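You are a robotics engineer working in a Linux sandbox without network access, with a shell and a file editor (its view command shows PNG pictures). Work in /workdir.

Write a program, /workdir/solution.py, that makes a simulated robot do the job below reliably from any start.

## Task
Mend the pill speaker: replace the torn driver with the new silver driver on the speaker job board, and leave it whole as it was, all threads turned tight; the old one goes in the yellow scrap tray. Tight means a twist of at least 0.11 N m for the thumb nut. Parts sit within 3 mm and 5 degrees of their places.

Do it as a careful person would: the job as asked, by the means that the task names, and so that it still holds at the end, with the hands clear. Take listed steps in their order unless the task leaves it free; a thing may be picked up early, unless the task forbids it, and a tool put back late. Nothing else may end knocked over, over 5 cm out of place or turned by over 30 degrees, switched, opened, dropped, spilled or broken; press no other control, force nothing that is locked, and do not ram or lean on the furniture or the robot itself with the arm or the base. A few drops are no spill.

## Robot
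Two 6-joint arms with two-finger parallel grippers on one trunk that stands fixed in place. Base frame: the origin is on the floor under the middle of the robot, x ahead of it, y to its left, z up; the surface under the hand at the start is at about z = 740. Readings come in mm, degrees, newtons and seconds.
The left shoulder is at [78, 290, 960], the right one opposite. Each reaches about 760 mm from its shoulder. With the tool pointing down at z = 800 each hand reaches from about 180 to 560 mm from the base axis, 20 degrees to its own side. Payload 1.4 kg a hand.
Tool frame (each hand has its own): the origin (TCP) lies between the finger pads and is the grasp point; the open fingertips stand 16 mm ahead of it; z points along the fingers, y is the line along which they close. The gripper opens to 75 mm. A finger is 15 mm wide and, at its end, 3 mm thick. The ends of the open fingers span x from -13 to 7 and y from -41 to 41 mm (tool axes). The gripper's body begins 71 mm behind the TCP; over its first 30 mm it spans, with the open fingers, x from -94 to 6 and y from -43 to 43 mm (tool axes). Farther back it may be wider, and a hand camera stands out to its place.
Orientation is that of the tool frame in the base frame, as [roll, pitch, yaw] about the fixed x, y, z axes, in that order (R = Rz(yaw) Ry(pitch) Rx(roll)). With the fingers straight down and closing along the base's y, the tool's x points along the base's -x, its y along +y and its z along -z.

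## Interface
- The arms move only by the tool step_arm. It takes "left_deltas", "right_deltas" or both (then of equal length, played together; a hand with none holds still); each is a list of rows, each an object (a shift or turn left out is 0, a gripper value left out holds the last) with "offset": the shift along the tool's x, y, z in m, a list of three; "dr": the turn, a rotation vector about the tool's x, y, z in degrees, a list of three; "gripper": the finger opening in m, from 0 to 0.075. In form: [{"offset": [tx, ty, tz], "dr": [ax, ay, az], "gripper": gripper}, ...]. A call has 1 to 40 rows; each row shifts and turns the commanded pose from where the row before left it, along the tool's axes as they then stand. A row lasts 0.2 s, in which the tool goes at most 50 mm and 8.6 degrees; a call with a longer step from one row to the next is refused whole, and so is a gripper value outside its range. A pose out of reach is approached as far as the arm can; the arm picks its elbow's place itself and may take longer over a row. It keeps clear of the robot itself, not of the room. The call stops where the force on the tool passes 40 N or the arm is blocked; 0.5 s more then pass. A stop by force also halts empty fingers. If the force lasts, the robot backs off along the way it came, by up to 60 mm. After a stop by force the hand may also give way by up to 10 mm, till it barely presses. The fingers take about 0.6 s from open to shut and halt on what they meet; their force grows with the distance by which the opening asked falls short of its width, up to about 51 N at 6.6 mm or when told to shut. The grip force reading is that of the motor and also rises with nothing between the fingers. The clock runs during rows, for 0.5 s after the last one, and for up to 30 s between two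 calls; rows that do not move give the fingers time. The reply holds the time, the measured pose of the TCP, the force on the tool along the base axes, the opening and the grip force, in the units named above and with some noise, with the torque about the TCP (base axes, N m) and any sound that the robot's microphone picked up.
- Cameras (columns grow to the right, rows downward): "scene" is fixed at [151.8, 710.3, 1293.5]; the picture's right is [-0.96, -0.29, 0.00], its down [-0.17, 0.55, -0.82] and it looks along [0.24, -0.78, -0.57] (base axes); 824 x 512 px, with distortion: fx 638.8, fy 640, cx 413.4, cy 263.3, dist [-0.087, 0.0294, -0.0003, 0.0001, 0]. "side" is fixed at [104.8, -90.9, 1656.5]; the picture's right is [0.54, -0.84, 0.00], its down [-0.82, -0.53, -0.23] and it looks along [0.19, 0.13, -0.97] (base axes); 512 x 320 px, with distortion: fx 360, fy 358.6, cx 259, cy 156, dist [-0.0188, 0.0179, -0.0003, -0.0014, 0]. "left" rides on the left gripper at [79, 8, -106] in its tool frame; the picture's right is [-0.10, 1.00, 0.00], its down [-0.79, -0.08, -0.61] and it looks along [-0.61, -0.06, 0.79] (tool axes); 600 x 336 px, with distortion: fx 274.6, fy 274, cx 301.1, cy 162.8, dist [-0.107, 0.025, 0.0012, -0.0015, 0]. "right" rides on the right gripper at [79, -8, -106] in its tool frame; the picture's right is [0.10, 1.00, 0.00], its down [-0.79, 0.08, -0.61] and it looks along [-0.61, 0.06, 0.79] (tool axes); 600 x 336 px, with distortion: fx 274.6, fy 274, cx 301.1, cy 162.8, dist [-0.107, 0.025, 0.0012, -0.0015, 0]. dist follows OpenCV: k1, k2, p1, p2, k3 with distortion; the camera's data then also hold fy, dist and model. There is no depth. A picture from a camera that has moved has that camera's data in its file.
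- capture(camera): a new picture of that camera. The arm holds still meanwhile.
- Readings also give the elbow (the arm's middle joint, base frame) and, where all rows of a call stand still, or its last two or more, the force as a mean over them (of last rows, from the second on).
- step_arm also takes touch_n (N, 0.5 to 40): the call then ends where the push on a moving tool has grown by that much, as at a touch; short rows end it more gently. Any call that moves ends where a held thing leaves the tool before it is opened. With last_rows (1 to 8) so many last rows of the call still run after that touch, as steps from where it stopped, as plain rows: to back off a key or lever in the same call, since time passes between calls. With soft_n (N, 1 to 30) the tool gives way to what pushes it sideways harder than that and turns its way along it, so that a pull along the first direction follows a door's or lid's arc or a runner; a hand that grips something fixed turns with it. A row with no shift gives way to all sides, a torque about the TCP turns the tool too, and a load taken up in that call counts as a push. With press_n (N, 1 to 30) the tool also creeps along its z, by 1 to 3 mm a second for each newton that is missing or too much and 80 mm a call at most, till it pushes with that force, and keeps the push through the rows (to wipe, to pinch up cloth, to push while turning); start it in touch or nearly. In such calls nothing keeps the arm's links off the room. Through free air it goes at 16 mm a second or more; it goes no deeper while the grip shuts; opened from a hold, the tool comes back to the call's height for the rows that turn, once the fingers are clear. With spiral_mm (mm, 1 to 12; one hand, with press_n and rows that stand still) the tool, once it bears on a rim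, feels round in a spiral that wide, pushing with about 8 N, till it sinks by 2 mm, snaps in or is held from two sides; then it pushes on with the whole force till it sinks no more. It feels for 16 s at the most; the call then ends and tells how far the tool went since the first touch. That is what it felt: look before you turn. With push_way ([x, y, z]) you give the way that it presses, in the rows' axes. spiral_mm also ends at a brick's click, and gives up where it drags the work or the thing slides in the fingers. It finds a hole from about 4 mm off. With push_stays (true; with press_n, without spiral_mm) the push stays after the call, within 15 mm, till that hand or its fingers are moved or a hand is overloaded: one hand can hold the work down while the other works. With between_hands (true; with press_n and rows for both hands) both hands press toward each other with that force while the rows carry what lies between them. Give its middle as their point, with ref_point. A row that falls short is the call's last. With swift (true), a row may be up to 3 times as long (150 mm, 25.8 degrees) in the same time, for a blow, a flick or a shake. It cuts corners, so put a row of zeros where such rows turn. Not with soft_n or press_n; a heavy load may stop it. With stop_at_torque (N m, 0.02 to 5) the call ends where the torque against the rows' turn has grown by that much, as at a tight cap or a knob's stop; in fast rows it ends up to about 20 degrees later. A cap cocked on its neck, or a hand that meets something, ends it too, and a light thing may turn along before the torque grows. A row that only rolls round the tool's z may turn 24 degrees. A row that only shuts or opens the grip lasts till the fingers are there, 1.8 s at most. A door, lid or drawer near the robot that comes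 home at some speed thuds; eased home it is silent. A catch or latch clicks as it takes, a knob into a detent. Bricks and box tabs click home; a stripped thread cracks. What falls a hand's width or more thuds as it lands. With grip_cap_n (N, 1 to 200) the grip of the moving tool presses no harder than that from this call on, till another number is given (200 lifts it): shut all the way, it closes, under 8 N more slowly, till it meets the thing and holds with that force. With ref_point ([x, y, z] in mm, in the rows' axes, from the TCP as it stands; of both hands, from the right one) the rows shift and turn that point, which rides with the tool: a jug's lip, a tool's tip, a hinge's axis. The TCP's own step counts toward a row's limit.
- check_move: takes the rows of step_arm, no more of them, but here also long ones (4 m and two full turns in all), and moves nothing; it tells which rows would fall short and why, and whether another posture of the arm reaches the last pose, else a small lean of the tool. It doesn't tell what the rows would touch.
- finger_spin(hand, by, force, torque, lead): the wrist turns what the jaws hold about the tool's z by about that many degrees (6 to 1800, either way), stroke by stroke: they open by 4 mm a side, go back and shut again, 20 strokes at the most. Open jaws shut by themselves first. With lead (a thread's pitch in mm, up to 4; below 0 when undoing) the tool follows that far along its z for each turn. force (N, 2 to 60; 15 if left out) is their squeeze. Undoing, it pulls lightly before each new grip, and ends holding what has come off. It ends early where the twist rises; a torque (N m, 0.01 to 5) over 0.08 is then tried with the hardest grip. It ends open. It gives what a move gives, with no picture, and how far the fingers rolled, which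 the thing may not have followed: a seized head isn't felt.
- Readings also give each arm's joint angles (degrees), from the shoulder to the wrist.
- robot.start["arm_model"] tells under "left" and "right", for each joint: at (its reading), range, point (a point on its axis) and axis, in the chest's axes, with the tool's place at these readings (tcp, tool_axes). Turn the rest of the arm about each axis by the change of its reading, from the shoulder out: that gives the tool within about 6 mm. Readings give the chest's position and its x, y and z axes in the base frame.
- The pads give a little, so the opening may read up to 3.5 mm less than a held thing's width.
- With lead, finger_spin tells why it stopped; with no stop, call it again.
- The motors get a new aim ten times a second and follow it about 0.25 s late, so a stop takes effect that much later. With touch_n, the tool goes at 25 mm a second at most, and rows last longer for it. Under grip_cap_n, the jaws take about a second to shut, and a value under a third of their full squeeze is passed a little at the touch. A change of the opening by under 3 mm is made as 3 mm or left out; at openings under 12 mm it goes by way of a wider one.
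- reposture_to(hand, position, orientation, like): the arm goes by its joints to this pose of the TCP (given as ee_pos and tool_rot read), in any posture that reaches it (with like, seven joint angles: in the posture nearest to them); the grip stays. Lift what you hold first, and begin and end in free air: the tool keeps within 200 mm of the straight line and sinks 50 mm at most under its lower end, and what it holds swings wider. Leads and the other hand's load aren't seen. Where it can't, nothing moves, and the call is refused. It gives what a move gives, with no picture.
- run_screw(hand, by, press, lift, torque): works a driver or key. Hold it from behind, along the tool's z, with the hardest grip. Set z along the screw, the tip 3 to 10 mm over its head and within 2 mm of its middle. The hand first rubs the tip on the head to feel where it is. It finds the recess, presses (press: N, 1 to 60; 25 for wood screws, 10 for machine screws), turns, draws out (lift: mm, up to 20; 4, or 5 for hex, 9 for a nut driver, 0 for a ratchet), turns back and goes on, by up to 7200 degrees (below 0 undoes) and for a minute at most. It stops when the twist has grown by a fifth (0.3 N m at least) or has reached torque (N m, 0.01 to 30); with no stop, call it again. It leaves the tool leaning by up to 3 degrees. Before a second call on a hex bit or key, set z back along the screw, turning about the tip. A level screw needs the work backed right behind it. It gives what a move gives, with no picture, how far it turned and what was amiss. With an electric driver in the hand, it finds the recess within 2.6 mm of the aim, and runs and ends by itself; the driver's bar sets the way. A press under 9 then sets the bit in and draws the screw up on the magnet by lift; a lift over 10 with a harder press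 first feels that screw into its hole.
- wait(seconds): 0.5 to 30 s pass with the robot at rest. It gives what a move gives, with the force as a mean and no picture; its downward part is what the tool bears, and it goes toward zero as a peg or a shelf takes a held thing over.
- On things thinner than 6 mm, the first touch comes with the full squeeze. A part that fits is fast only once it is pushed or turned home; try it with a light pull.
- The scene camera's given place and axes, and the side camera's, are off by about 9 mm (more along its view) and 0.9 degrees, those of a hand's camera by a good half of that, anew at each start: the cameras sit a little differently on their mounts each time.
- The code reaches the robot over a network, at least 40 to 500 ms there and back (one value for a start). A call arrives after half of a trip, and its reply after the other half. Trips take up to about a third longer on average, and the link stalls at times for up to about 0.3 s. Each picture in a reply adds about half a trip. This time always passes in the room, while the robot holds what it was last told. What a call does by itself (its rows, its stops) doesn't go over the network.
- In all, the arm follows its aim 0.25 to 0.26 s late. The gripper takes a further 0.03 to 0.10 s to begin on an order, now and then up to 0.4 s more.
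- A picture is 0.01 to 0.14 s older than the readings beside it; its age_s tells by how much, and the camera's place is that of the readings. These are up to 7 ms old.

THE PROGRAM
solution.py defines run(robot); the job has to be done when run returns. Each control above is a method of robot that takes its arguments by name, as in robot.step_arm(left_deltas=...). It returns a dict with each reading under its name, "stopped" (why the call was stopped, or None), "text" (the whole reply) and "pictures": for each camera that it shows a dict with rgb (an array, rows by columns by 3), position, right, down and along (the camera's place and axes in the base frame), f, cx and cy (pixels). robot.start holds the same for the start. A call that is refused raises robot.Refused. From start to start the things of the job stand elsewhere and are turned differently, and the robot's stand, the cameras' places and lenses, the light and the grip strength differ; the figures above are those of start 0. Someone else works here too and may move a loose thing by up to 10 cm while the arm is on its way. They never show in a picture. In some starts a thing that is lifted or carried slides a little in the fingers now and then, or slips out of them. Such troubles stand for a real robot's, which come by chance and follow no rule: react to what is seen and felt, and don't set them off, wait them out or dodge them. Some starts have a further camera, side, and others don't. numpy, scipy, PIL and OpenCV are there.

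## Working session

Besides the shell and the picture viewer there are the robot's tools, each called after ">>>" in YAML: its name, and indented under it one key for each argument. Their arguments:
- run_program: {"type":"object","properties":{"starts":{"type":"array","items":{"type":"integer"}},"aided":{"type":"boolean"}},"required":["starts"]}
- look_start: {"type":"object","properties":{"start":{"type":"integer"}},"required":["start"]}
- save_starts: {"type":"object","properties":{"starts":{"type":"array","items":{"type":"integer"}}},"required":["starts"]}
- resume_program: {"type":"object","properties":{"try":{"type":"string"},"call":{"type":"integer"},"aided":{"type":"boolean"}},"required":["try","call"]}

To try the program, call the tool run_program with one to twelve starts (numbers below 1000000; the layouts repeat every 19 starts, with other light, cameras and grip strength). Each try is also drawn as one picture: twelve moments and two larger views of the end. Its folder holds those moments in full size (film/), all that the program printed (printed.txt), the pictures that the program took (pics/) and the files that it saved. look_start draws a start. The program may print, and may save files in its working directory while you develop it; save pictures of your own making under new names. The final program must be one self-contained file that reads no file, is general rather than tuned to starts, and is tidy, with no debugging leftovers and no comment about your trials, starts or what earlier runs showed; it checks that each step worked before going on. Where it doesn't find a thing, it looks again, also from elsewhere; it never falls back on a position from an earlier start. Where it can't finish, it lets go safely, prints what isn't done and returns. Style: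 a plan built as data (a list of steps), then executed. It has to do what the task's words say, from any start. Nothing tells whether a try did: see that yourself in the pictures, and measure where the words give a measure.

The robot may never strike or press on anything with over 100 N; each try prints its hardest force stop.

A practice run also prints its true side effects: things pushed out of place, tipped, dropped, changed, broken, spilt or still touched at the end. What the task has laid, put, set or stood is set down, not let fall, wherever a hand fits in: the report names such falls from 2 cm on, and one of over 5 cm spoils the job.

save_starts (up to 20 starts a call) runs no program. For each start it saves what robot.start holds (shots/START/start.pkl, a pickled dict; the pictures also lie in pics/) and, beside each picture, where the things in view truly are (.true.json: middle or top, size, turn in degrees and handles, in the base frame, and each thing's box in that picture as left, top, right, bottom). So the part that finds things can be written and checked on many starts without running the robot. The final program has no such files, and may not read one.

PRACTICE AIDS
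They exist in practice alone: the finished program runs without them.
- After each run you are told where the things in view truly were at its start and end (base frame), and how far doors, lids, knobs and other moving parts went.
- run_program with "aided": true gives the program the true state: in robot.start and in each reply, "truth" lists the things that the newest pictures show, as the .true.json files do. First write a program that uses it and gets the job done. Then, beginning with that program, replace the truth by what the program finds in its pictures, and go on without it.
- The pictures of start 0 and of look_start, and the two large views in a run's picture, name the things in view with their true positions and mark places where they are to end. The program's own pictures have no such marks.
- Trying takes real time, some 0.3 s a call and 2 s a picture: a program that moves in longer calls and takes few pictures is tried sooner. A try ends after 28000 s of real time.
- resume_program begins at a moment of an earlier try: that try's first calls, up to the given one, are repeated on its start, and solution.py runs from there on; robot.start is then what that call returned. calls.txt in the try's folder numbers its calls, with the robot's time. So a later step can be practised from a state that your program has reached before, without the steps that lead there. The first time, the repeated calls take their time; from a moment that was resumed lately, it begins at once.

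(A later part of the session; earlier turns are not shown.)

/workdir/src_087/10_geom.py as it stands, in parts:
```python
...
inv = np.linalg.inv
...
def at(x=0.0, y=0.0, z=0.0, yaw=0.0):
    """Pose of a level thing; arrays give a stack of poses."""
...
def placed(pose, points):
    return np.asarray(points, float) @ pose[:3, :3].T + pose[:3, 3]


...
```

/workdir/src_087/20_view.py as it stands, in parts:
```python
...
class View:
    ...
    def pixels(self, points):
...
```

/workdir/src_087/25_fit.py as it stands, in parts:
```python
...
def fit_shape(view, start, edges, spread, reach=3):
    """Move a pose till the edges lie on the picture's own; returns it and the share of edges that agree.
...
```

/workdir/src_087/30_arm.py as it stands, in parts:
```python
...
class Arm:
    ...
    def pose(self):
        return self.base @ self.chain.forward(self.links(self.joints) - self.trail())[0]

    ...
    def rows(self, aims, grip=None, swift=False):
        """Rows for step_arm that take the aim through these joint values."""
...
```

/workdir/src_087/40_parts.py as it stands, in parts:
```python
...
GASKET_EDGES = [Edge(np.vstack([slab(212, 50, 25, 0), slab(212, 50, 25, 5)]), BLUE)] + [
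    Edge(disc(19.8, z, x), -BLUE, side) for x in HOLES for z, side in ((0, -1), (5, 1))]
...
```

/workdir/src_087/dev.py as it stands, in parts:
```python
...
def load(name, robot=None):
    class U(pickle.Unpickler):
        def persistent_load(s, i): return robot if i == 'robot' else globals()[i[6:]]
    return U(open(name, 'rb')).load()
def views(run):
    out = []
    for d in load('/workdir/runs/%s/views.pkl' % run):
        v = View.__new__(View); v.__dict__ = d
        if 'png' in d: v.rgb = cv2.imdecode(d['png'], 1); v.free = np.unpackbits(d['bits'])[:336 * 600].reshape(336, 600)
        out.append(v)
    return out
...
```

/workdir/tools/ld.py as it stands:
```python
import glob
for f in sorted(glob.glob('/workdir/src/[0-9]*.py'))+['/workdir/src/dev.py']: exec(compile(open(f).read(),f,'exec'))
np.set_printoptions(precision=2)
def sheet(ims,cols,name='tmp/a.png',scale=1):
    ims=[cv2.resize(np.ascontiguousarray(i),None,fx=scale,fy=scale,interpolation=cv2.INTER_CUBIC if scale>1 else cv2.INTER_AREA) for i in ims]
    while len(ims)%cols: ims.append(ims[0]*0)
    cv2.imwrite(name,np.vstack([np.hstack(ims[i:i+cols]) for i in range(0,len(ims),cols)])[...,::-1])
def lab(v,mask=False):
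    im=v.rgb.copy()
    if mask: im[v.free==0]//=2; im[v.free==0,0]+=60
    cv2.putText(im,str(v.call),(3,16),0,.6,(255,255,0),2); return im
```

View /workdir/tmp/a.png

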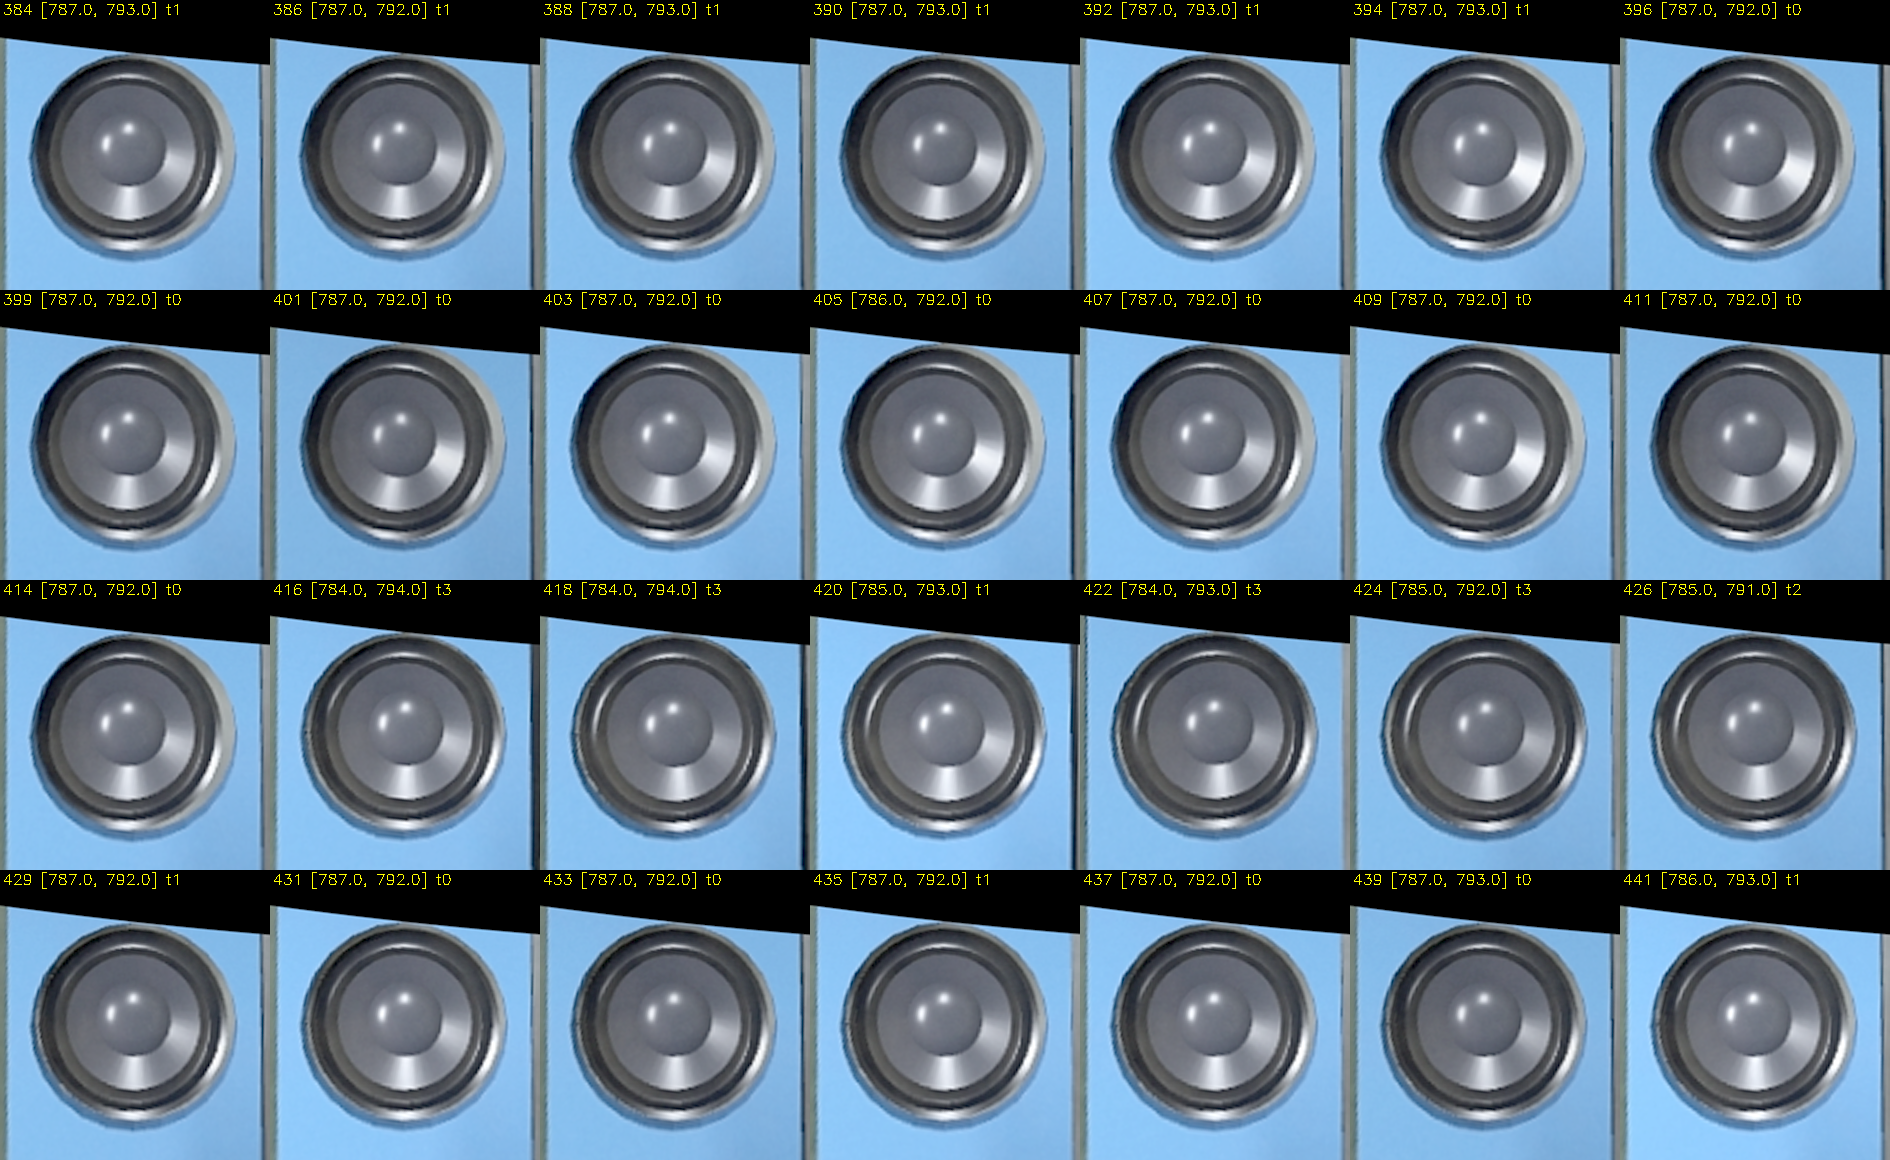

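```bash
cd /workdir && cat > tools/t67.py <<'E'
exec(open('tools/ld.py').read())
np.set_printoptions(precision=1,suppress=True,floatmode='fixed',sign=' ')
r=sys.argv[1]; F=load('runs/%s/fits.pkl'%r); V=views(r); D={v.call:v for v in V}
f=[f for f in F if f['name']=='gasket'][-1]; held=inv(D[f['call']].tool)@f['pose']
V=[v for v in V if v.call>f['call']]; rows=[]; ims=[]
def rect(v,g,cx,z,h):
    x,y=np.meshgrid(np.arange(-h,h,.2)+cx,np.arange(-h,h,.2),indexing='ij')
    return cv2.remap(v.log,v.pixels(placed(g,np.stack([x,y,0*x+z],-1))).astype(np.float32),None,cv2.INTER_CUBIC)
for v in V:
    g,ag=fit_shape(v,v.tool@held,GASKET_EDGES,(1,1,2,1,2,1),5); held=inv(v.tool)@g
    c=placed(inv(g),v.pose[:3,3]); g=g@at(yaw=0 if c[0]>0 else 180)
    t=[x for x in v.truth if 'gasket' in x['name']][0]
    rows.append((v.call,t['foot_top_z'],t['tilt'],[rect(v,g,47.8,0,17),rect(v,g,-47.8,0,17),rect(v,g,-92.8,16,8)],v.tool))
    del v.__dict__['log']
print('camera',placed(inv(g),v.pose[:3,3]))
ref=[q for q in rows if q[1][1]<=790][0]
out=[]
for c,z,t,ps,tool in rows:
    e=[]
    for p,q in zip(ps,ref[3]):
        s=cv2.matchTemplate(p,q[20:-20,20:-20],cv2.TM_CCOEFF_NORMED); e.append((np.array(np.unravel_index(s.argmax(),s.shape))-20)*.2)
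    out.append('%d %d/%d%s n%s f%s s%4.1f'%(c,z[0]-785,z[1]-790,'*' if z[1]<=790 else ' ',e[0],e[1],e[2][1]))
out=[o for i,o in enumerate(out) if '*' in o or i%2==0]
n=(len(out)+2)//3
for i in range(n): print(' | '.join(out[i::n]))
E
python tools/t67.py 091_start80; python tools/t67.py 090_start84
```

```text
camera [ 81.9  -7.3 121.8]
384 2/3  n[-1.0  2.0] f[ 0.6  1.2] s 0.0 | 469 2/2  n[-1.2  1.2] f[ 0.2  0.6] s 0.4 | 537 0/2  n[-1.2  1.2] f[ 0.2  0.4] s-0.4
388 2/3  n[-1.0  2.0] f[ 0.4  1.2] s-0.4 | 474 2/2  n[-1.4  1.6] f[ 0.0  0.8] s 0.6 | 541 0/2  n[-1.2  0.0] f[ 0.2  0.2] s-0.2
392 2/3  n[-1.0  2.0] f[ 0.4  1.2] s-0.6 | 478 1/3  n[-1.2  1.0] f[-0.2 -0.2] s 0.2 | 543 0/0* n[ 0.0  0.8] f[ 0.2  0.0] s-0.4
396 2/2  n[-1.2  2.0] f[ 0.4  0.4] s 0.0 | 482 1/3  n[-1.4  1.0] f[ 0.2  0.6] s-0.2 | 546 0/0* n[ 0.0  1.2] f[ 0.6  0.4] s 0.4
401 2/2  n[-1.2  2.2] f[ 0.4  1.4] s 0.4 | 486 1/3  n[-1.2  0.6] f[ 0.2  0.0] s 2.4 | 550 -1/2  n[ 0.0  0.2] f[-0.4 -0.6] s-0.2
405 1/2  n[-1.2  2.2] f[ 0.4  1.4] s 0.4 | 491 2/2  n[-1.4  1.0] f[ 0.2  0.6] s 0.4 | 554 -1/2  n[-0.6  1.0] f[-0.6  0.6] s 2.6
409 2/2  n[-1.2  2.2] f[ 0.6  1.2] s 0.2 | 493 0/0* n[ 0.0  0.0] f[ 0.0  0.0] s 0.0 | 558 -1/2  n[ 0.0  0.0] f[-0.4 -0.4] s 2.8
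414 2/2  n[-1.0  2.2] f[ 0.4  1.2] s 0.2 | 496 2/2  n[-1.4  1.4] f[ 0.2  0.4] s 0.0 | 563 0/3  n[-1.0  1.0] f[ 0.2  0.4] s 1.4
418 -1/4  n[-1.2  0.8] f[ 0.4  0.2] s 0.2 | 500 2/2  n[-1.2  1.4] f[ 0.2 -0.8] s-0.4 | 565 0/0* n[-0.4  0.6] f[-0.4 -0.4] s 0.2
422 -1/3  n[-0.8  0.6] f[ 0.4  0.2] s 2.6 | 502 0/0* n[ 0.0  0.6] f[-0.4 -0.2] s-0.4 | 568 0/2  n[-1.2  1.2] f[ 0.4  0.2] s 0.0
426 0/1  n[-1.0  0.6] f[-1.0 -0.4] s-0.2 | 505 0/0* n[ 0.2  1.4] f[-0.2  0.2] s 0.2 | 572 0/0* n[ 0.2  0.0] f[-0.2 -0.6] s-0.4
431 2/2  n[-1.0  0.8] f[ 0.2  0.0] s 0.2 | 507 0/0* n[ 0.0  0.8] f[ 0.0  0.2] s 0.0 | 575 0/0* n[-1.4  1.2] f[ 0.0  0.2] s 0.8
435 2/2  n[-1.0  0.8] f[ 0.4  0.2] s 0.2 | 510 2/2  n[-1.2  2.0] f[ 0.2  0.4] s-0.2 | 577 0/0* n[-1.2  0.2] f[-0.4  0.2] s-0.6
439 2/3  n[-1.0  0.8] f[ 0.4  0.4] s 0.6 | 514 0/5  n[-1.2  0.8] f[ 0.4 -0.8] s-4.0 | 582 -1/2  n[-0.8  0.4] f[-0.4  0.4] s-4.0
444 1/4  n[-1.2  1.2] f[ 0.8  0.6] s 0.6 | 518 1/3  n[-1.2  1.0] f[ 0.2 -0.4] s 3.8 | 586 0/0* n[-0.4  0.6] f[ 0.0  0.4] s-0.4
448 2/2  n[-1.2  1.0] f[ 0.2  0.2] s 0.0 | 522 1/3  n[-1.2  0.8] f[ 0.2 -0.2] s-0.6 | 591 0/2  n[ 1.0  1.2] f[ 0.8  0.8] s 0.8
452 2/2  n[-1.2  0.6] f[ 0.0  0.0] s 0.4 | 527 2/2  n[-1.4  0.6] f[ 0.2  0.0] s-0.2 | 595 0/2  n[ 1.0  1.2] f[ 0.6  0.2] s 0.2
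456 2/2  n[-1.2  0.6] f[ 0.4  0.4] s 0.4 | 529 0/0* n[ 0.0  1.0] f[-0.4 -0.2] s 0.0 | 599 0/3  n[ 1.0  0.6] f[ 0.2 -0.4] s 0.0
461 2/2  n[-1.2  1.2] f[ 0.2  0.6] s 0.8 | 532 0/0* n[ 0.0  0.0] f[-0.2 -0.6] s-0.2
465 2/2  n[-1.2  1.2] f[ 0.2  0.6] s 0.4 | 534 0/0* n[-0.6  0.6] f[-0.6  0.8] s 0.6
camera [  78.7    5.9  120.6]
390 0/3  n[-1.0  0.0] f[ 1.0 -0.2] s-0.8 | 472 0/0* n[ 0.2 -0.6] f[ 0.6 -0.8] s 0.8 | 550 0/0* n[-0.8 -0.2] f[-0.4 -0.4] s 0.6
394 0/3  n[-1.0  0.0] f[ 1.0 -0.2] s-0.8 | 477 0/3  n[ 0.8  0.2] f[ 1.2 -0.8] s 0.2 | 552 -1/2  n[-0.8  0.0] f[-0.6 -0.4] s 0.0
398 -1/3  n[-0.6  0.2] f[ 1.2  0.2] s 0.6 | 481 0/3  n[ 0.8  0.2] f[ 1.2 -1.2] s-0.2 | 556 0/0* n[-0.6  0.0] f[-0.4 -0.6] s 0.8
402 -1/3  n[-0.6  0.0] f[ 1.2  0.2] s 0.6 | 485 0/3  n[ 0.8  0.2] f[ 1.4 -1.0] s 0.2 | 561 0/3  n[-1.2  0.6] f[-0.2 -0.4] s 0.8
405 0/0* n[ 0.0  0.0] f[ 0.0  0.0] s 0.0 | 490 0/2  n[ 0.8  0.4] f[ 1.4 -0.4] s 0.6 | 565 0/2  n[-1.2  0.6] f[ 0.0 -0.2] s 0.8
407 0/0* n[ 0.0  0.0] f[ 0.2  0.0] s 0.4 | 494 0/3  n[ 0.8  0.4] f[ 1.4 -0.6] s 0.6 | 569 0/2  n[-1.0  0.8] f[ 0.8 -0.8] s 0.4
412 -1/3  n[-0.6  0.0] f[ 0.8 -0.2] s-0.2 | 498 0/3  n[ 1.0  0.0] f[ 1.4 -0.6] s 0.6 | 574 2/3  n[ 0.8  1.2] f[ 3.2 -0.6] s-0.2
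416 0/3  n[-0.6  0.0] f[ 1.0 -1.0] s 0.4 | 502 0/3  n[ 1.2  0.0] f[ 1.6 -0.4] s 0.6 | 578 1/3  n[ 1.0  1.0] f[ 3.0 -0.8] s-0.4
420 -1/4  n[-0.8  0.0] f[ 1.4 -1.0] s 1.2 | 505 0/0* n[ 0.2 -0.4] f[ 0.2 -0.4] s 0.8 | 582 1/3  n[ 1.0  0.2] f[ 3.4 -0.8] s-0.4
425 0/3  n[ 0.2  0.0] f[ 1.6  0.0] s 0.8 | 507 0/0* n[ 0.2 -0.2] f[ 0.2 -0.4] s 0.6 | 586 2/2  n[ 1.0  0.6] f[ 3.4 -0.8] s 0.0
429 0/3  n[ 0.2  0.0] f[ 1.8  0.0] s 0.2 | 512 -1/4  n[ 1.0  0.2] f[ 1.0 -0.8] s-0.6 | 591 0/3  n[-1.0  0.6] f[-0.2 -0.2] s 0.8
433 -1/3  n[ 0.2 -0.6] f[ 1.8  0.2] s 0.4 | 516 0/3  n[ 1.0  0.0] f[ 1.4 -0.8] s 0.6 | 595 -1/3  n[-1.0  0.8] f[ 0.0  0.2] s 1.2
437 -1/3  n[ 0.2 -0.4] f[ 1.6  0.0] s 0.2 | 520 -1/4  n[ 1.0 -0.2] f[ 1.0 -0.4] s 1.2 | 599 -1/3  n[-0.6  0.8] f[ 0.2 -0.4] s 0.0
442 0/3  n[ 0.2 -1.0] f[ 1.8  0.0] s 0.4 | 525 0/3  n[ 1.2 -0.4] f[ 1.6 -0.6] s 0.8 | 604 0/3  n[-0.8  1.0] f[ 0.2 -0.2] s 1.0
446 0/1  n[ 0.4 -0.8] f[ 0.8 -0.4] s 1.0 | 529 0/3  n[ 1.2 -0.2] f[ 1.6 -0.6] s 0.6 | 608 0/1  n[-0.8  0.4] f[-0.6 -1.0] s-1.0
450 0/0* n[ 0.2 -0.4] f[ 1.0 -0.8] s 0.6 | 533 0/3  n[ 1.2 -0.2] f[ 1.4 -0.8] s 0.2 | 612 -1/3  n[-0.2  0.4] f[ 0.0  0.4] s 1.4
455 2/2  n[ 0.4 -1.0] f[ 1.6 -1.2] s 1.0 | 537 0/3  n[ 1.2 -0.2] f[ 1.6 -0.6] s 0.4 | 616 -1/2  n[-0.8  0.2] f[-0.6  0.0] s 1.6
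459 0/3  n[ 0.2 -1.0] f[ 1.4 -0.6] s 1.0 | 540 0/0* n[ 0.2 -0.2] f[ 0.2 -0.4] s 0.8 | 621 1/3  n[ 1.0 -0.4] f[ 3.4  0.0] s 1.2
463 0/0* n[ 0.2 -0.6] f[ 1.0 -1.2] s-0.8 | 542 0/0* n[ 0.0 -0.4] f[ 0.2 -0.4] s 0.8 | 625 1/3  n[ 1.0 -1.0] f[ 3.4  0.2] s 1.2
466 0/0* n[ 0.2 -0.8] f[ 1.0 -0.8] s-0.4 | 545 0/0* n[-0.2 -0.4] f[ 0.0 -0.4] s 0.8 | 629 1/3  n[ 1.4 -0.4] f[ 3.6  0.0] s 0.8
468 -1/2  n[ 0.4 -0.6] f[ 0.6 -0.8] s-0.8 | 547 0/0* n[-0.2 -0.2] f[ 0.0 -0.4] s 0.8
```

```bash
cd /workdir && wc -l src/*.py && cat src/60_skills.py
```

```text
   130 src/10_geom.py
   195 src/20_view.py
   127 src/25_fit.py
    40 src/27_map.py
   267 src/30_arm.py
   104 src/40_parts.py
   139 src/50_bench.py
   350 src/52_eyes.py
   193 src/55_plan.py
   425 src/60_skills.py
   160 src/70_job.py
   178 src/dev.py
  2308 total


# ---------------------------------------------------------------- handling

SWEEP = np.cumsum([0, 8, 16] + [22] * 8 + [16, 10, 5, 2.0])
SWEEP = SWEEP / SWEEP[-1]
HALF_STROKE, PITCH, THREAD = 108, 0.8, 5.0
TIGHT = 0.22    # N m
PHASES = np.linspace(0, 6 * np.pi, 49)
RADII = 4.5 * np.minimum(np.sqrt(PHASES / PHASES[-1]), PHASES[::-1])
SPIRAL = at(RADII * np.cos(PHASES), RADII * np.sin(PHASES), -PHASES / 10, 1.6 * np.sin(4 * PHASES))


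class Hands(Planner):
    """Taking, setting down and fitting parts."""

    def pick(self, part, way):
        """Look at a part, grip it and lift it free."""
        arm, housed, (across, opening) = way.arm, self.housed(part), way.jaws or (part.across, part.opening)
        for _ in range(3):
            before = self.where(part)
            self.travel(arm, raised(before @ way.grasp, part.hover), grip=opening)
            self.see(arm.look(), self.speaker if part.seated else part)
            if norm(gap(before, self.where(part))[:2]) < 6:
                break
        pose = self.where(part)
        goal, on_board = pose @ way.grasp, part.tips <= 0 and not housed
        drop = part.hover - 14 if part.size[2] > 30 else 18
        arm.approach(raised(goal, drop), 1.5, drop)
        if not (part.seated or self.sees(arm.look(), part) and norm(gap(pose, part.pose)[:2]) < 6):
            raise Trouble(f"the {part.name} isn't between the fingers")
        arm.onward(arm.pose[2, 3] - goal[2, 3] + 6 * on_board, 5)
        if norm(gap(goal, arm.pose)[:3]) > 3.5:
            arm.move(raised(goal, -4 * on_board), speed=3, free=False)
        if arm.pose[2, 3] - goal[2, 3] > 5:
            self.barred.append((arm.side, goal))
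            raise Trouble(f"the fingers meet something beside the {part.name}")
        self.close_on(arm, part, across)
        part.held = inv(arm.pose) @ pose
        part.held[1, 3] -= placed(part.held, [0, 0, part.tips + 8])[1]
        if part.round and on_board and tilt_of(-goal) < 5:
            part.held[2, 3] = 16
        arm.part, part.seated, part.sag = part, False, 0.0
        self.see_held(arm, fresh=True)
        arm.load[2] = part.weight
        arm.rise(part.entry + 12 if housed else 8 if part is self.speaker else 16, speed=4, free=False)

    @staticmethod
    def close_on(arm, part, across):
        arm.grip(0, part.force)
        if not -3.5 < arm.width - across < 2:
            raise Trouble(f"the fingers missed the {part.name}")

    def let_go(self, arm, part):
        """Ease the push, open and rise."""
        arm.load[:] = 0
        arm.part = part.held = None
        arm.send(arm.pushing(arm.joints, 0 * UP) + [{"gripper": min(75, arm.width + 11) / 1000}], rest=0)
        top = arm.pose[2, 3] + part.hover + 3
        arm.rise(part.size[2] - part.tips + 12, rest=0)
        arm.rise(top - arm.pose[2, 3], speed=35, grip=part.opening)

    def settle(self, part):
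        """The part needs no spot kept for it any more."""
        part.spot, self.pending = None, [other for other in self.pending if other is not part]

    def put(self, arm, spot, host=None):
        """Set the held part down at a pose, on the board or in a host."""
        part = arm.part
        self.travel(arm, raised(spot @ inv(part.held), 10 if part is self.speaker else 22 + part.sag))
        view, shown = self.see_held(arm)
        if host is not None:
            before = host.pose
            self.see(view, host)
            spot = levelled(host.pose @ inv(before) @ spot, spot[2, 3])
        goal = spot @ inv(part.held)
        if part.sag:    # in a light grip, it levels itself as it comes down
            arm.grip(0, 15)
        arm.move(raised(goal, 8), speed=6, free=shown and not part.sag)
        arm.load[2] = -1.5
        arm.move(raised(goal, -2), speed=3, free=False)
        if part is not self.speaker and arm.pose[2, 3] - goal[2, 3] > (8 if shown else 18):
            self.clutter.append((spot, np.array(part.size[:2]) / 2, self.where(part)[2, 3]))
            raise Trouble(f"something lies under the {part.name}")
        part.pose = levelled(self.where(part), spot[2, 3])
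        self.settle(part)
        self.let_go(arm, part)
        if not self.sees(arm.look(), part):
            self.visit(arm, part)

    def set_aside(self, arm):
        """Set the held part down where it can be taken up again."""
        part, grasp = arm.part, inv(arm.part.held)
        taker = {"held": Way(EASY, arm, raised(grasp, max(0, -placed(grasp, [0, 0, 16])[2])), None)}
        givers = part is not self.speaker and self.givers(part) or taker
        way = (self.resting_place(part, taker, givers) or self.resting_place(part, taker, givers, False)
               or self.resting_place(part, taker, taker, False))
        if way is None:
            raise Trouble(f"there is no room for the {part.name}")
        self.put(arm, way.pose)

    def fetch(self, part):
        """Take a part so that it can go where it belongs, changing hand or grasp on the board if need be."""
        for _ in range(3):
            takers, givers = self.takers(part) if tilt_of(self.where(part)) < 8 else {}, self.givers(part)
            way = self.direct(takers, givers)
            relay = self.resting_place(part, takers, givers) if way is None or way.ease < 6 else None
            if way is not None and (relay is None or relay.ease < way.ease + 4):
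                self.pick(part, way)
                return way
            relay = relay or self.last_resort(part, givers)
            if relay is None:
                break
            self.pick(part, relay)
            self.set_aside(relay.arm)
        raise Trouble(f"no hand can bring the {part.name} to its place")

    def carry_speaker(self, place):
        (way,), ease = self.carries(place[None])
        if ease[0] < -10:
            raise Trouble("no hand can move the speaker")
        self.pick(self.speaker, way)
        self.put(way.arm, place)

    @staticmethod
    def wiggle(arm, goal):
        """Let the held part rest lightly on what stops it while it spirals and swings over a goal, then lower it."""
        part = arm.part
        arm.load[2] = part.weight - 1.5
        arm.move(*raised(goal @ part.held, arm.pose[2, 3] - goal[2, 3]) @ SPIRAL @ inv(part.held), speed=6, rest=0)
        arm.move(goal, speed=3, free=False)

    def asides(self, arm, hover, target):
        """Poses near one over a target from which the camera sees past the held part; where it can be, on both sides."""
        if abs(wrapped(heading_of(hover) - yaw_of(self.speaker.pose), 180)) < 45 and not arm.part.round:
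            poses = hover @ at(-10, [82, -82] - arm.mount[1, 3], -10)
            if self.reach(arm, poses, self.blocks(self.speaker), arm.width).min() > 0:
                return poses
        else:
            pivot, ahead = pose_of(target, hover[:3, :3]), hover @ at(-16 - arm.part.size[1] / 2, 0, -10)
            poses = np.array([nudged(pivot, np.r_[0, 0, 0, -lean * hover[:3, 1]]) @ inv(pivot) @ ahead for lean in (0, 5, 10)])
        return [poses[arm.solve(poses)[1].clip(None, 35).argmax()]]

    def see_past(self, arm, poses):
        """See the held part and the speaker from one pose or two; the speaker is taken to stand between the two finds."""
        part, finds = arm.part, []
        for pose in poses:
            self.travel(arm, pose)
            view, shown = self.see_held(arm)
            if not shown or part.round and part.held[2, 3] > 19:
                raise Trouble(f"the {part.name} has moved in the fingers")
            self.see(view, self.speaker)
            finds.append(self.speaker.pose)
        self.speaker.pose = nudged(finds[0], gap(finds[0], finds[-1]) / 2)

    def insert(self, arm, seat, entry):
        """Lower the held part onto a pose in the housing; it is free of the housing entry mm higher."""
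        part, clear = arm.part, max(entry + 8, STUD_TOP + 12 - seat[2, 3])

        def goal():
            return self.speaker.pose @ seat @ inv(part.held)

        def height():
            return arm.pose[2, 3] - goal()[2, 3]

        for slack in part.slack + np.array([0, 0, 1, 2]):
            self.see_past(arm, self.asides(arm, raised(goal(), clear), (self.speaker.pose @ seat)[:3, 3]))
            arm.move(raised(goal(), clear + 5), speed=15)
            arm.approach(raised(goal(), entry + 4), 0.5, entry + 4)
            planned = goal()
            self.see_held(arm)
            if norm(gap(planned, goal())[:2]) > 2:
                arm.approach(raised(goal(), entry + 4), 0.5, entry + 4)
            # A flat part would tip in the fingers if it went far down one stud while it missed the other.
            arm.onward(height() + 3 - entry * part.flat)
            if height() > slack:
                self.wiggle(arm, goal())
            if height() < slack:
                return
            arm.load[2] = part.weight
            arm.move(raised(arm.pose, 15), speed=5, free=False)
        raise Trouble(f"the {part.name} doesn't go into its place")

    def fit(self, part):
        """Fetch a part, put it into its seat and see that it sits there."""
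        way = self.fetch(part)
        arm, seat = way.arm, part.seat @ at(yaw=90 * round(yaw_of(inv(self.speaker.pose @ part.seat) @ way.pose) / 90))
        self.insert(arm, seat, part.entry)
        goal = self.speaker.pose @ seat @ inv(part.held)
        arm.load[2] = part.weight - 5
        arm.move(goal, speed=3, free=False)
        part.pose = self.where(part)
        if part is self.grille:
            arm.part, part.held, part.seated = None, None, True
            self.press(arm)
            return self.let_go(arm, part)
        self.let_go(arm, part)
        found = self.match(arm.look(), part, self.speaker.pose @ seat, (3, 3, 2, 2, 2, 3),
                           others=self.speaker.pose @ perches(seat) if part.flat else ())
        if found is not None:
            part.pose = found
        if found is None or not self.sits(part):
            raise Trouble(f"the {part.name} doesn't sit right")

    # -- the grille

    @staticmethod
    def press(arm):
        joints = arm.joints
        for force in (12, 22, 31, 15, 2):
            arm.send(arm.pushing(joints, -force * UP))

    def stance(self, holder, frame):
        """The poses of the holding and the pulling hand, and the share of outward pull, that keep the arms apart."""
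        puller = holder.other
        for hold, pull in STANCES:
            joints = {holder: holder.solve(frame @ hold)[0], puller: puller.solve(frame @ at(-3) @ pull)[0]}
            for share in (0.04, 0.16, 0.28):
                way = UP + (share - 0.03) * frame[:3, 0]
                if all(self.keep_clear(joints, {holder: 0 * UP, puller: force * way}) for force in (32, 23, 14, 2)):
                    return hold, pull, share
        return *STANCES[-1], 0.4

    def draw_apart(self, holder, outward):
        """Push down with one hand and draw up with the other, harder and harder, till the grille comes."""
        puller = holder.other
        joints, start = {arm: arm.joints for arm in self.arms}, puller.pose
        for pull in range(8, 33, 3):
            heard = self.push_both(joints, {holder: -min(pull + 8, 33) * UP - pull * outward, puller: pull * (UP + outward)})
            jump = puller.pose[2, 3] - start[2, 3]
            if "pop" in heard or jump > 5 + 0.3 * pull:
                eased = {**joints, puller: puller.joints if jump > 15 else puller.solve(raised(start, 15))[0]}
                if "snap" not in self.push_both(eased, {holder: -3 * UP, puller: 3 * UP}):
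                    return holder.grip(75)
        self.push_both(joints, {arm: 0 * UP for arm in self.arms})
        raise Trouble("the grille doesn't come off")

    def pull_grille(self):
        """One hand keeps the housing down while the other draws the grille off; returns that arm."""
        grille, (_, holder, _) = self.grille, self.pull()
        puller = holder.other
        self.visit(self.worker, self.speaker)
        frame = levelled(self.pull()[2], BOARD)
        self.park(self.worker)
        hold, pull, share = self.stance(holder, frame)
        for arm, over, pose in ((holder, HOLD_OUT @ hold, frame @ hold), (puller, PULL_OUT @ pull, frame @ pull)):
            self.cross(arm, frame @ over, grip=75)
            arm.approach(frame @ raised(over, -8), 2, 30)
            arm.move(pose, speed=10, free=False)
            if norm(gap(pose, arm.pose)[:3]) > 7:
                raise Trouble("the fingers meet something beside the speaker")
        for arm in (holder, puller):
            self.close_on(arm, grille, grille.across)
        before = puller.pose
        self.draw_apart(holder, share * frame[:3, 0])
        # The grille's far end is kept down by the other hand, so it turns in the fingers as far as these spring up.
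        jump = max(0, puller.pose[2, 3] - before[2, 3])
        holder.move(frame @ HOLD_OUT @ hold, speed=12, free=False)
        self.park(holder)
        if puller.unsure:
            puller.reset()
        puller.load[2] = grille.weight
        for height in (20 + jump, 50 + 1.4 * jump):
            puller.move(raised(before, height), speed=6, free=False)
            if puller.pose[2, 3] < before[2, 3] + height - 11:
                puller.move(before, speed=4, free=False)
                raise Trouble("the housing comes up with the grille")
        grille.held, grille.seated, grille.sag = inv(before) @ self.where(grille), False, 1.4 * jump + 1
        puller.part = grille
        return puller

    def press_home(self):
        """See how high the ends of the grille stand, and press on it till it is down."""
        arm, speaker = self.worker, self.speaker
        for _ in range(5):
            self.visit(arm, speaker)
            ends = placed(speaker.pose, [[100, 0, 0], [-100, 0, 0]])[:, 2] - BOARD
            if ends.max() < 2:
                return
            spot = placed(speaker.pose, [np.clip(15 * (ends[0] - ends[1]), -60, 60), 0, 76])
            goal = hand_at(*spot, arm.bearing(spot))
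            self.travel(arm, raised(goal, 25), grip=0)
            arm.move(raised(goal, -3), speed=5, free=False)
            self.press(arm)
            arm.move(raised(goal, 30), speed=8)
        raise Trouble("the grille doesn't go home")

    # -- nuts

    def nut_centre(self, nut):
        return placed(self.where(nut), [0, 0, 18 + np.clip(nut.rise, 0, THREAD)])

    def stroke(self, arm, nut, swing, grip, step=None, **options):
        """Set the grip, then turn the hand about a nut till it is so far off the arm's bearing, swiftly or by steps."""
        centre = self.nut_centre(nut)
        facing = arm.bearing(centre)
        first = wrapped(heading_of(arm.pose) - facing)
        shares = np.linspace(0, 1, int(abs(swing - first) / step) + 2) if step else SWEEP
        if grip < nut.across:
            nut.rise += PITCH * (swing - first) / 360
            end = np.r_[nut.home - nut.walk, self.nut_centre(nut)[2]]
        else:
            end = centre + nut.landing
        poses = hand_at(*(centre + np.outer(shares, end - centre)).T, facing + first + (swing - first) * shares)
        if arm.solve(poses)[1].min() < -12:
            self.place = None
            raise Trouble(f"the {nut.name} is out of reach")
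        rows, arm.unsure = [{"gripper": grip / 1000}] + arm.rows(arm.lead(poses)[1:], swift=not step), True
        return arm.send(rows, rest=0, **(options if step else {"swift": True}))

    def see_nut(self, arm, nut):
        """See a nut on its stud; the speaker is taken to have moved with it."""
        guess = raised(self.where(nut), np.clip(nut.rise, 0, THREAD))
        pose = self.match(arm.look(), nut, guess, (3, 3, 0.01, 0, 0, 0))
        if pose is None:
            raise Trouble(f"the {nut.name} isn't on its stud")
        self.speaker.pose = at(*(pose - guess)[:2, 3]) @ self.speaker.pose

    def over_nut(self, arm, nut, swing):
        """Put the open fingers round a nut on its stud."""
        facing = arm.bearing(self.nut_centre(nut))
        self.travel(arm, hand_at(*self.nut_centre(nut) + [0, 0, 45], facing), grip=36)
        self.see(arm.look(), self.speaker)
        arm.move(hand_at(*self.nut_centre(nut) + [0, 0, 27], facing + swing))
        try:
            self.see_nut(arm, nut)
        except Trouble:
            nut.pose = self.where(nut)
            nut.seated = not self.search(nut) or norm(gap(self.where(nut), nut.pose)[:2]) < 7
            raise
        goal = hand_at(*self.nut_centre(nut), facing + swing)
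        nut.begin(goal)
        arm.move(raised(goal, 12), goal, speed=8)

    def swing_back(self, arm, nut, swing):
        """Open, turn back and see the nut again; learn from it how to land on the nut and leave it in its place."""
        self.stroke(arm, nut, swing, 36)
        self.see_nut(arm, nut)
        centre = self.nut_centre(nut)
        nut.landing = np.clip(nut.landing - 0.6 * (arm.pose[:3, 3] - centre), -6, 6)
        nut.walk = np.clip(nut.walk + 0.4 * (centre[:2] - nut.home), -7, 7)

    def comes_off(self, arm, nut):
        """Lift the gripped nut, and see whether the plate stays behind."""
        here, speaker = arm.pose, self.speaker
        held = inv(here) @ at(*here[:2, 3], self.nut_centre(nut)[2] - 18)
        self.see(arm.look(), speaker)
        for lift in (26, 34):
            arm.move(raised(here, lift), speed=5, free=False)
            view = arm.look()
            view.hide(placed(view.tool @ held, nut.hull()), 4)
            pose = self.match(view, speaker, speaker.pose)
            if arm.width < nut.across - 2.3:
                raise Trouble(f"the {nut.name} has slipped out of the fingers")
            if arm.pose[2, 3] > here[2, 3] + 16:
                if pose is None or norm(gap(speaker.pose, pose)[:3]) > 5:
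                    break
                nut.held, nut.seated, arm.part = held, False, nut
                self.see_held(arm, fresh=True)
                return True
        arm.move(here, speed=4, free=False)
        return False

    def unscrew(self, nut):
        """Turn a nut off its stud; returns the arm that holds it."""
        arm = self.worker
        self.over_nut(arm, nut, -HALF_STROKE)
        if nut.rise > THREAD:   # if it is off its thread already, turning would jam it
            arm.grip(17)
            if self.comes_off(arm, nut):
                return arm
        for _ in range(18):
            self.stroke(arm, nut, HALF_STROKE, 17)
            if nut.rise > THREAD and self.comes_off(arm, nut):
                return arm
            self.swing_back(arm, nut, -HALF_STROKE)
        raise Trouble(f"the {nut.name} doesn't come off")

    def start_nut(self, nut):
        """Fetch a nut, set it on its stud and turn it onto the thread under a light push."""
        arm = self.fetch(nut).arm
        heading = arm.bearing((self.speaker.pose @ nut.seat)[:3, 3]) + HALF_STROKE - 8
        self.insert(arm, nut.seat @ at(z=3, yaw=heading - heading_of(self.speaker.pose @ inv(nut.held))), 7)
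        arm.load[2], arm.part = -2, None
        nut.held, nut.seated, nut.rise = None, True, THREAD
        nut.begin(self.where(nut))
        self.stroke(arm, nut, -HALF_STROKE, 17, 7)
        arm.load[2] = 0

    def screw(self, nut):
        """Turn a nut down its stud till it is tight."""
        arm, idle = self.worker, [0.1]
        if nut.seated:
            self.over_nut(arm, nut, HALF_STROKE)
        else:
            self.start_nut(nut)
            self.swing_back(arm, nut, HALF_STROKE)
        for _ in range(20):
            if nut.rise > 0.95:
                self.stroke(arm, nut, -HALF_STROKE, 17)
                idle.append(arm.twist)
            else:
                arm.grip(0, 40)
                if self.stroke(arm, nut, 32 - HALF_STROKE, 0, 5, stop_at_torque=0.1) and self.tighten(arm, np.median(idle)):
                    self.let_go(arm, nut)
                    return self.search(self.speaker)
            self.swing_back(arm, nut, HALF_STROKE)
        raise Trouble(f"the {nut.name} doesn't get tight")

    def tighten(self, arm, idle):
        """Bear down and turn on in small steps; returns whether the twist came, or grew enough to turn the housing."""
        start, yaws, tight = arm.pose, [], False
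        room = HALF_STROKE + wrapped(heading_of(start) - arm.bearing(start[:3, 3]))
        arm.load[2] = -6
        for turn in np.arange(0, min(60, room - 2), 4):
            arm.send(arm.rows(arm.lead(start @ at(yaw=turn + np.array([0, 2, 4])))[1:]))
            twist = arm.twist - idle
            if 0.08 < twist < TIGHT and self.sees(arm.look(), self.speaker):
                yaws.append(yaw_of(self.speaker.pose))
            tight = twist >= TIGHT or len(yaws) > 2 and wrapped(yaws[0] - yaws[-1]) > 5
            if tight:
                break
        arm.load[2] = 0
        arm.grip(30)    # before the twist is eased, which might turn the nut back
        return tight
```

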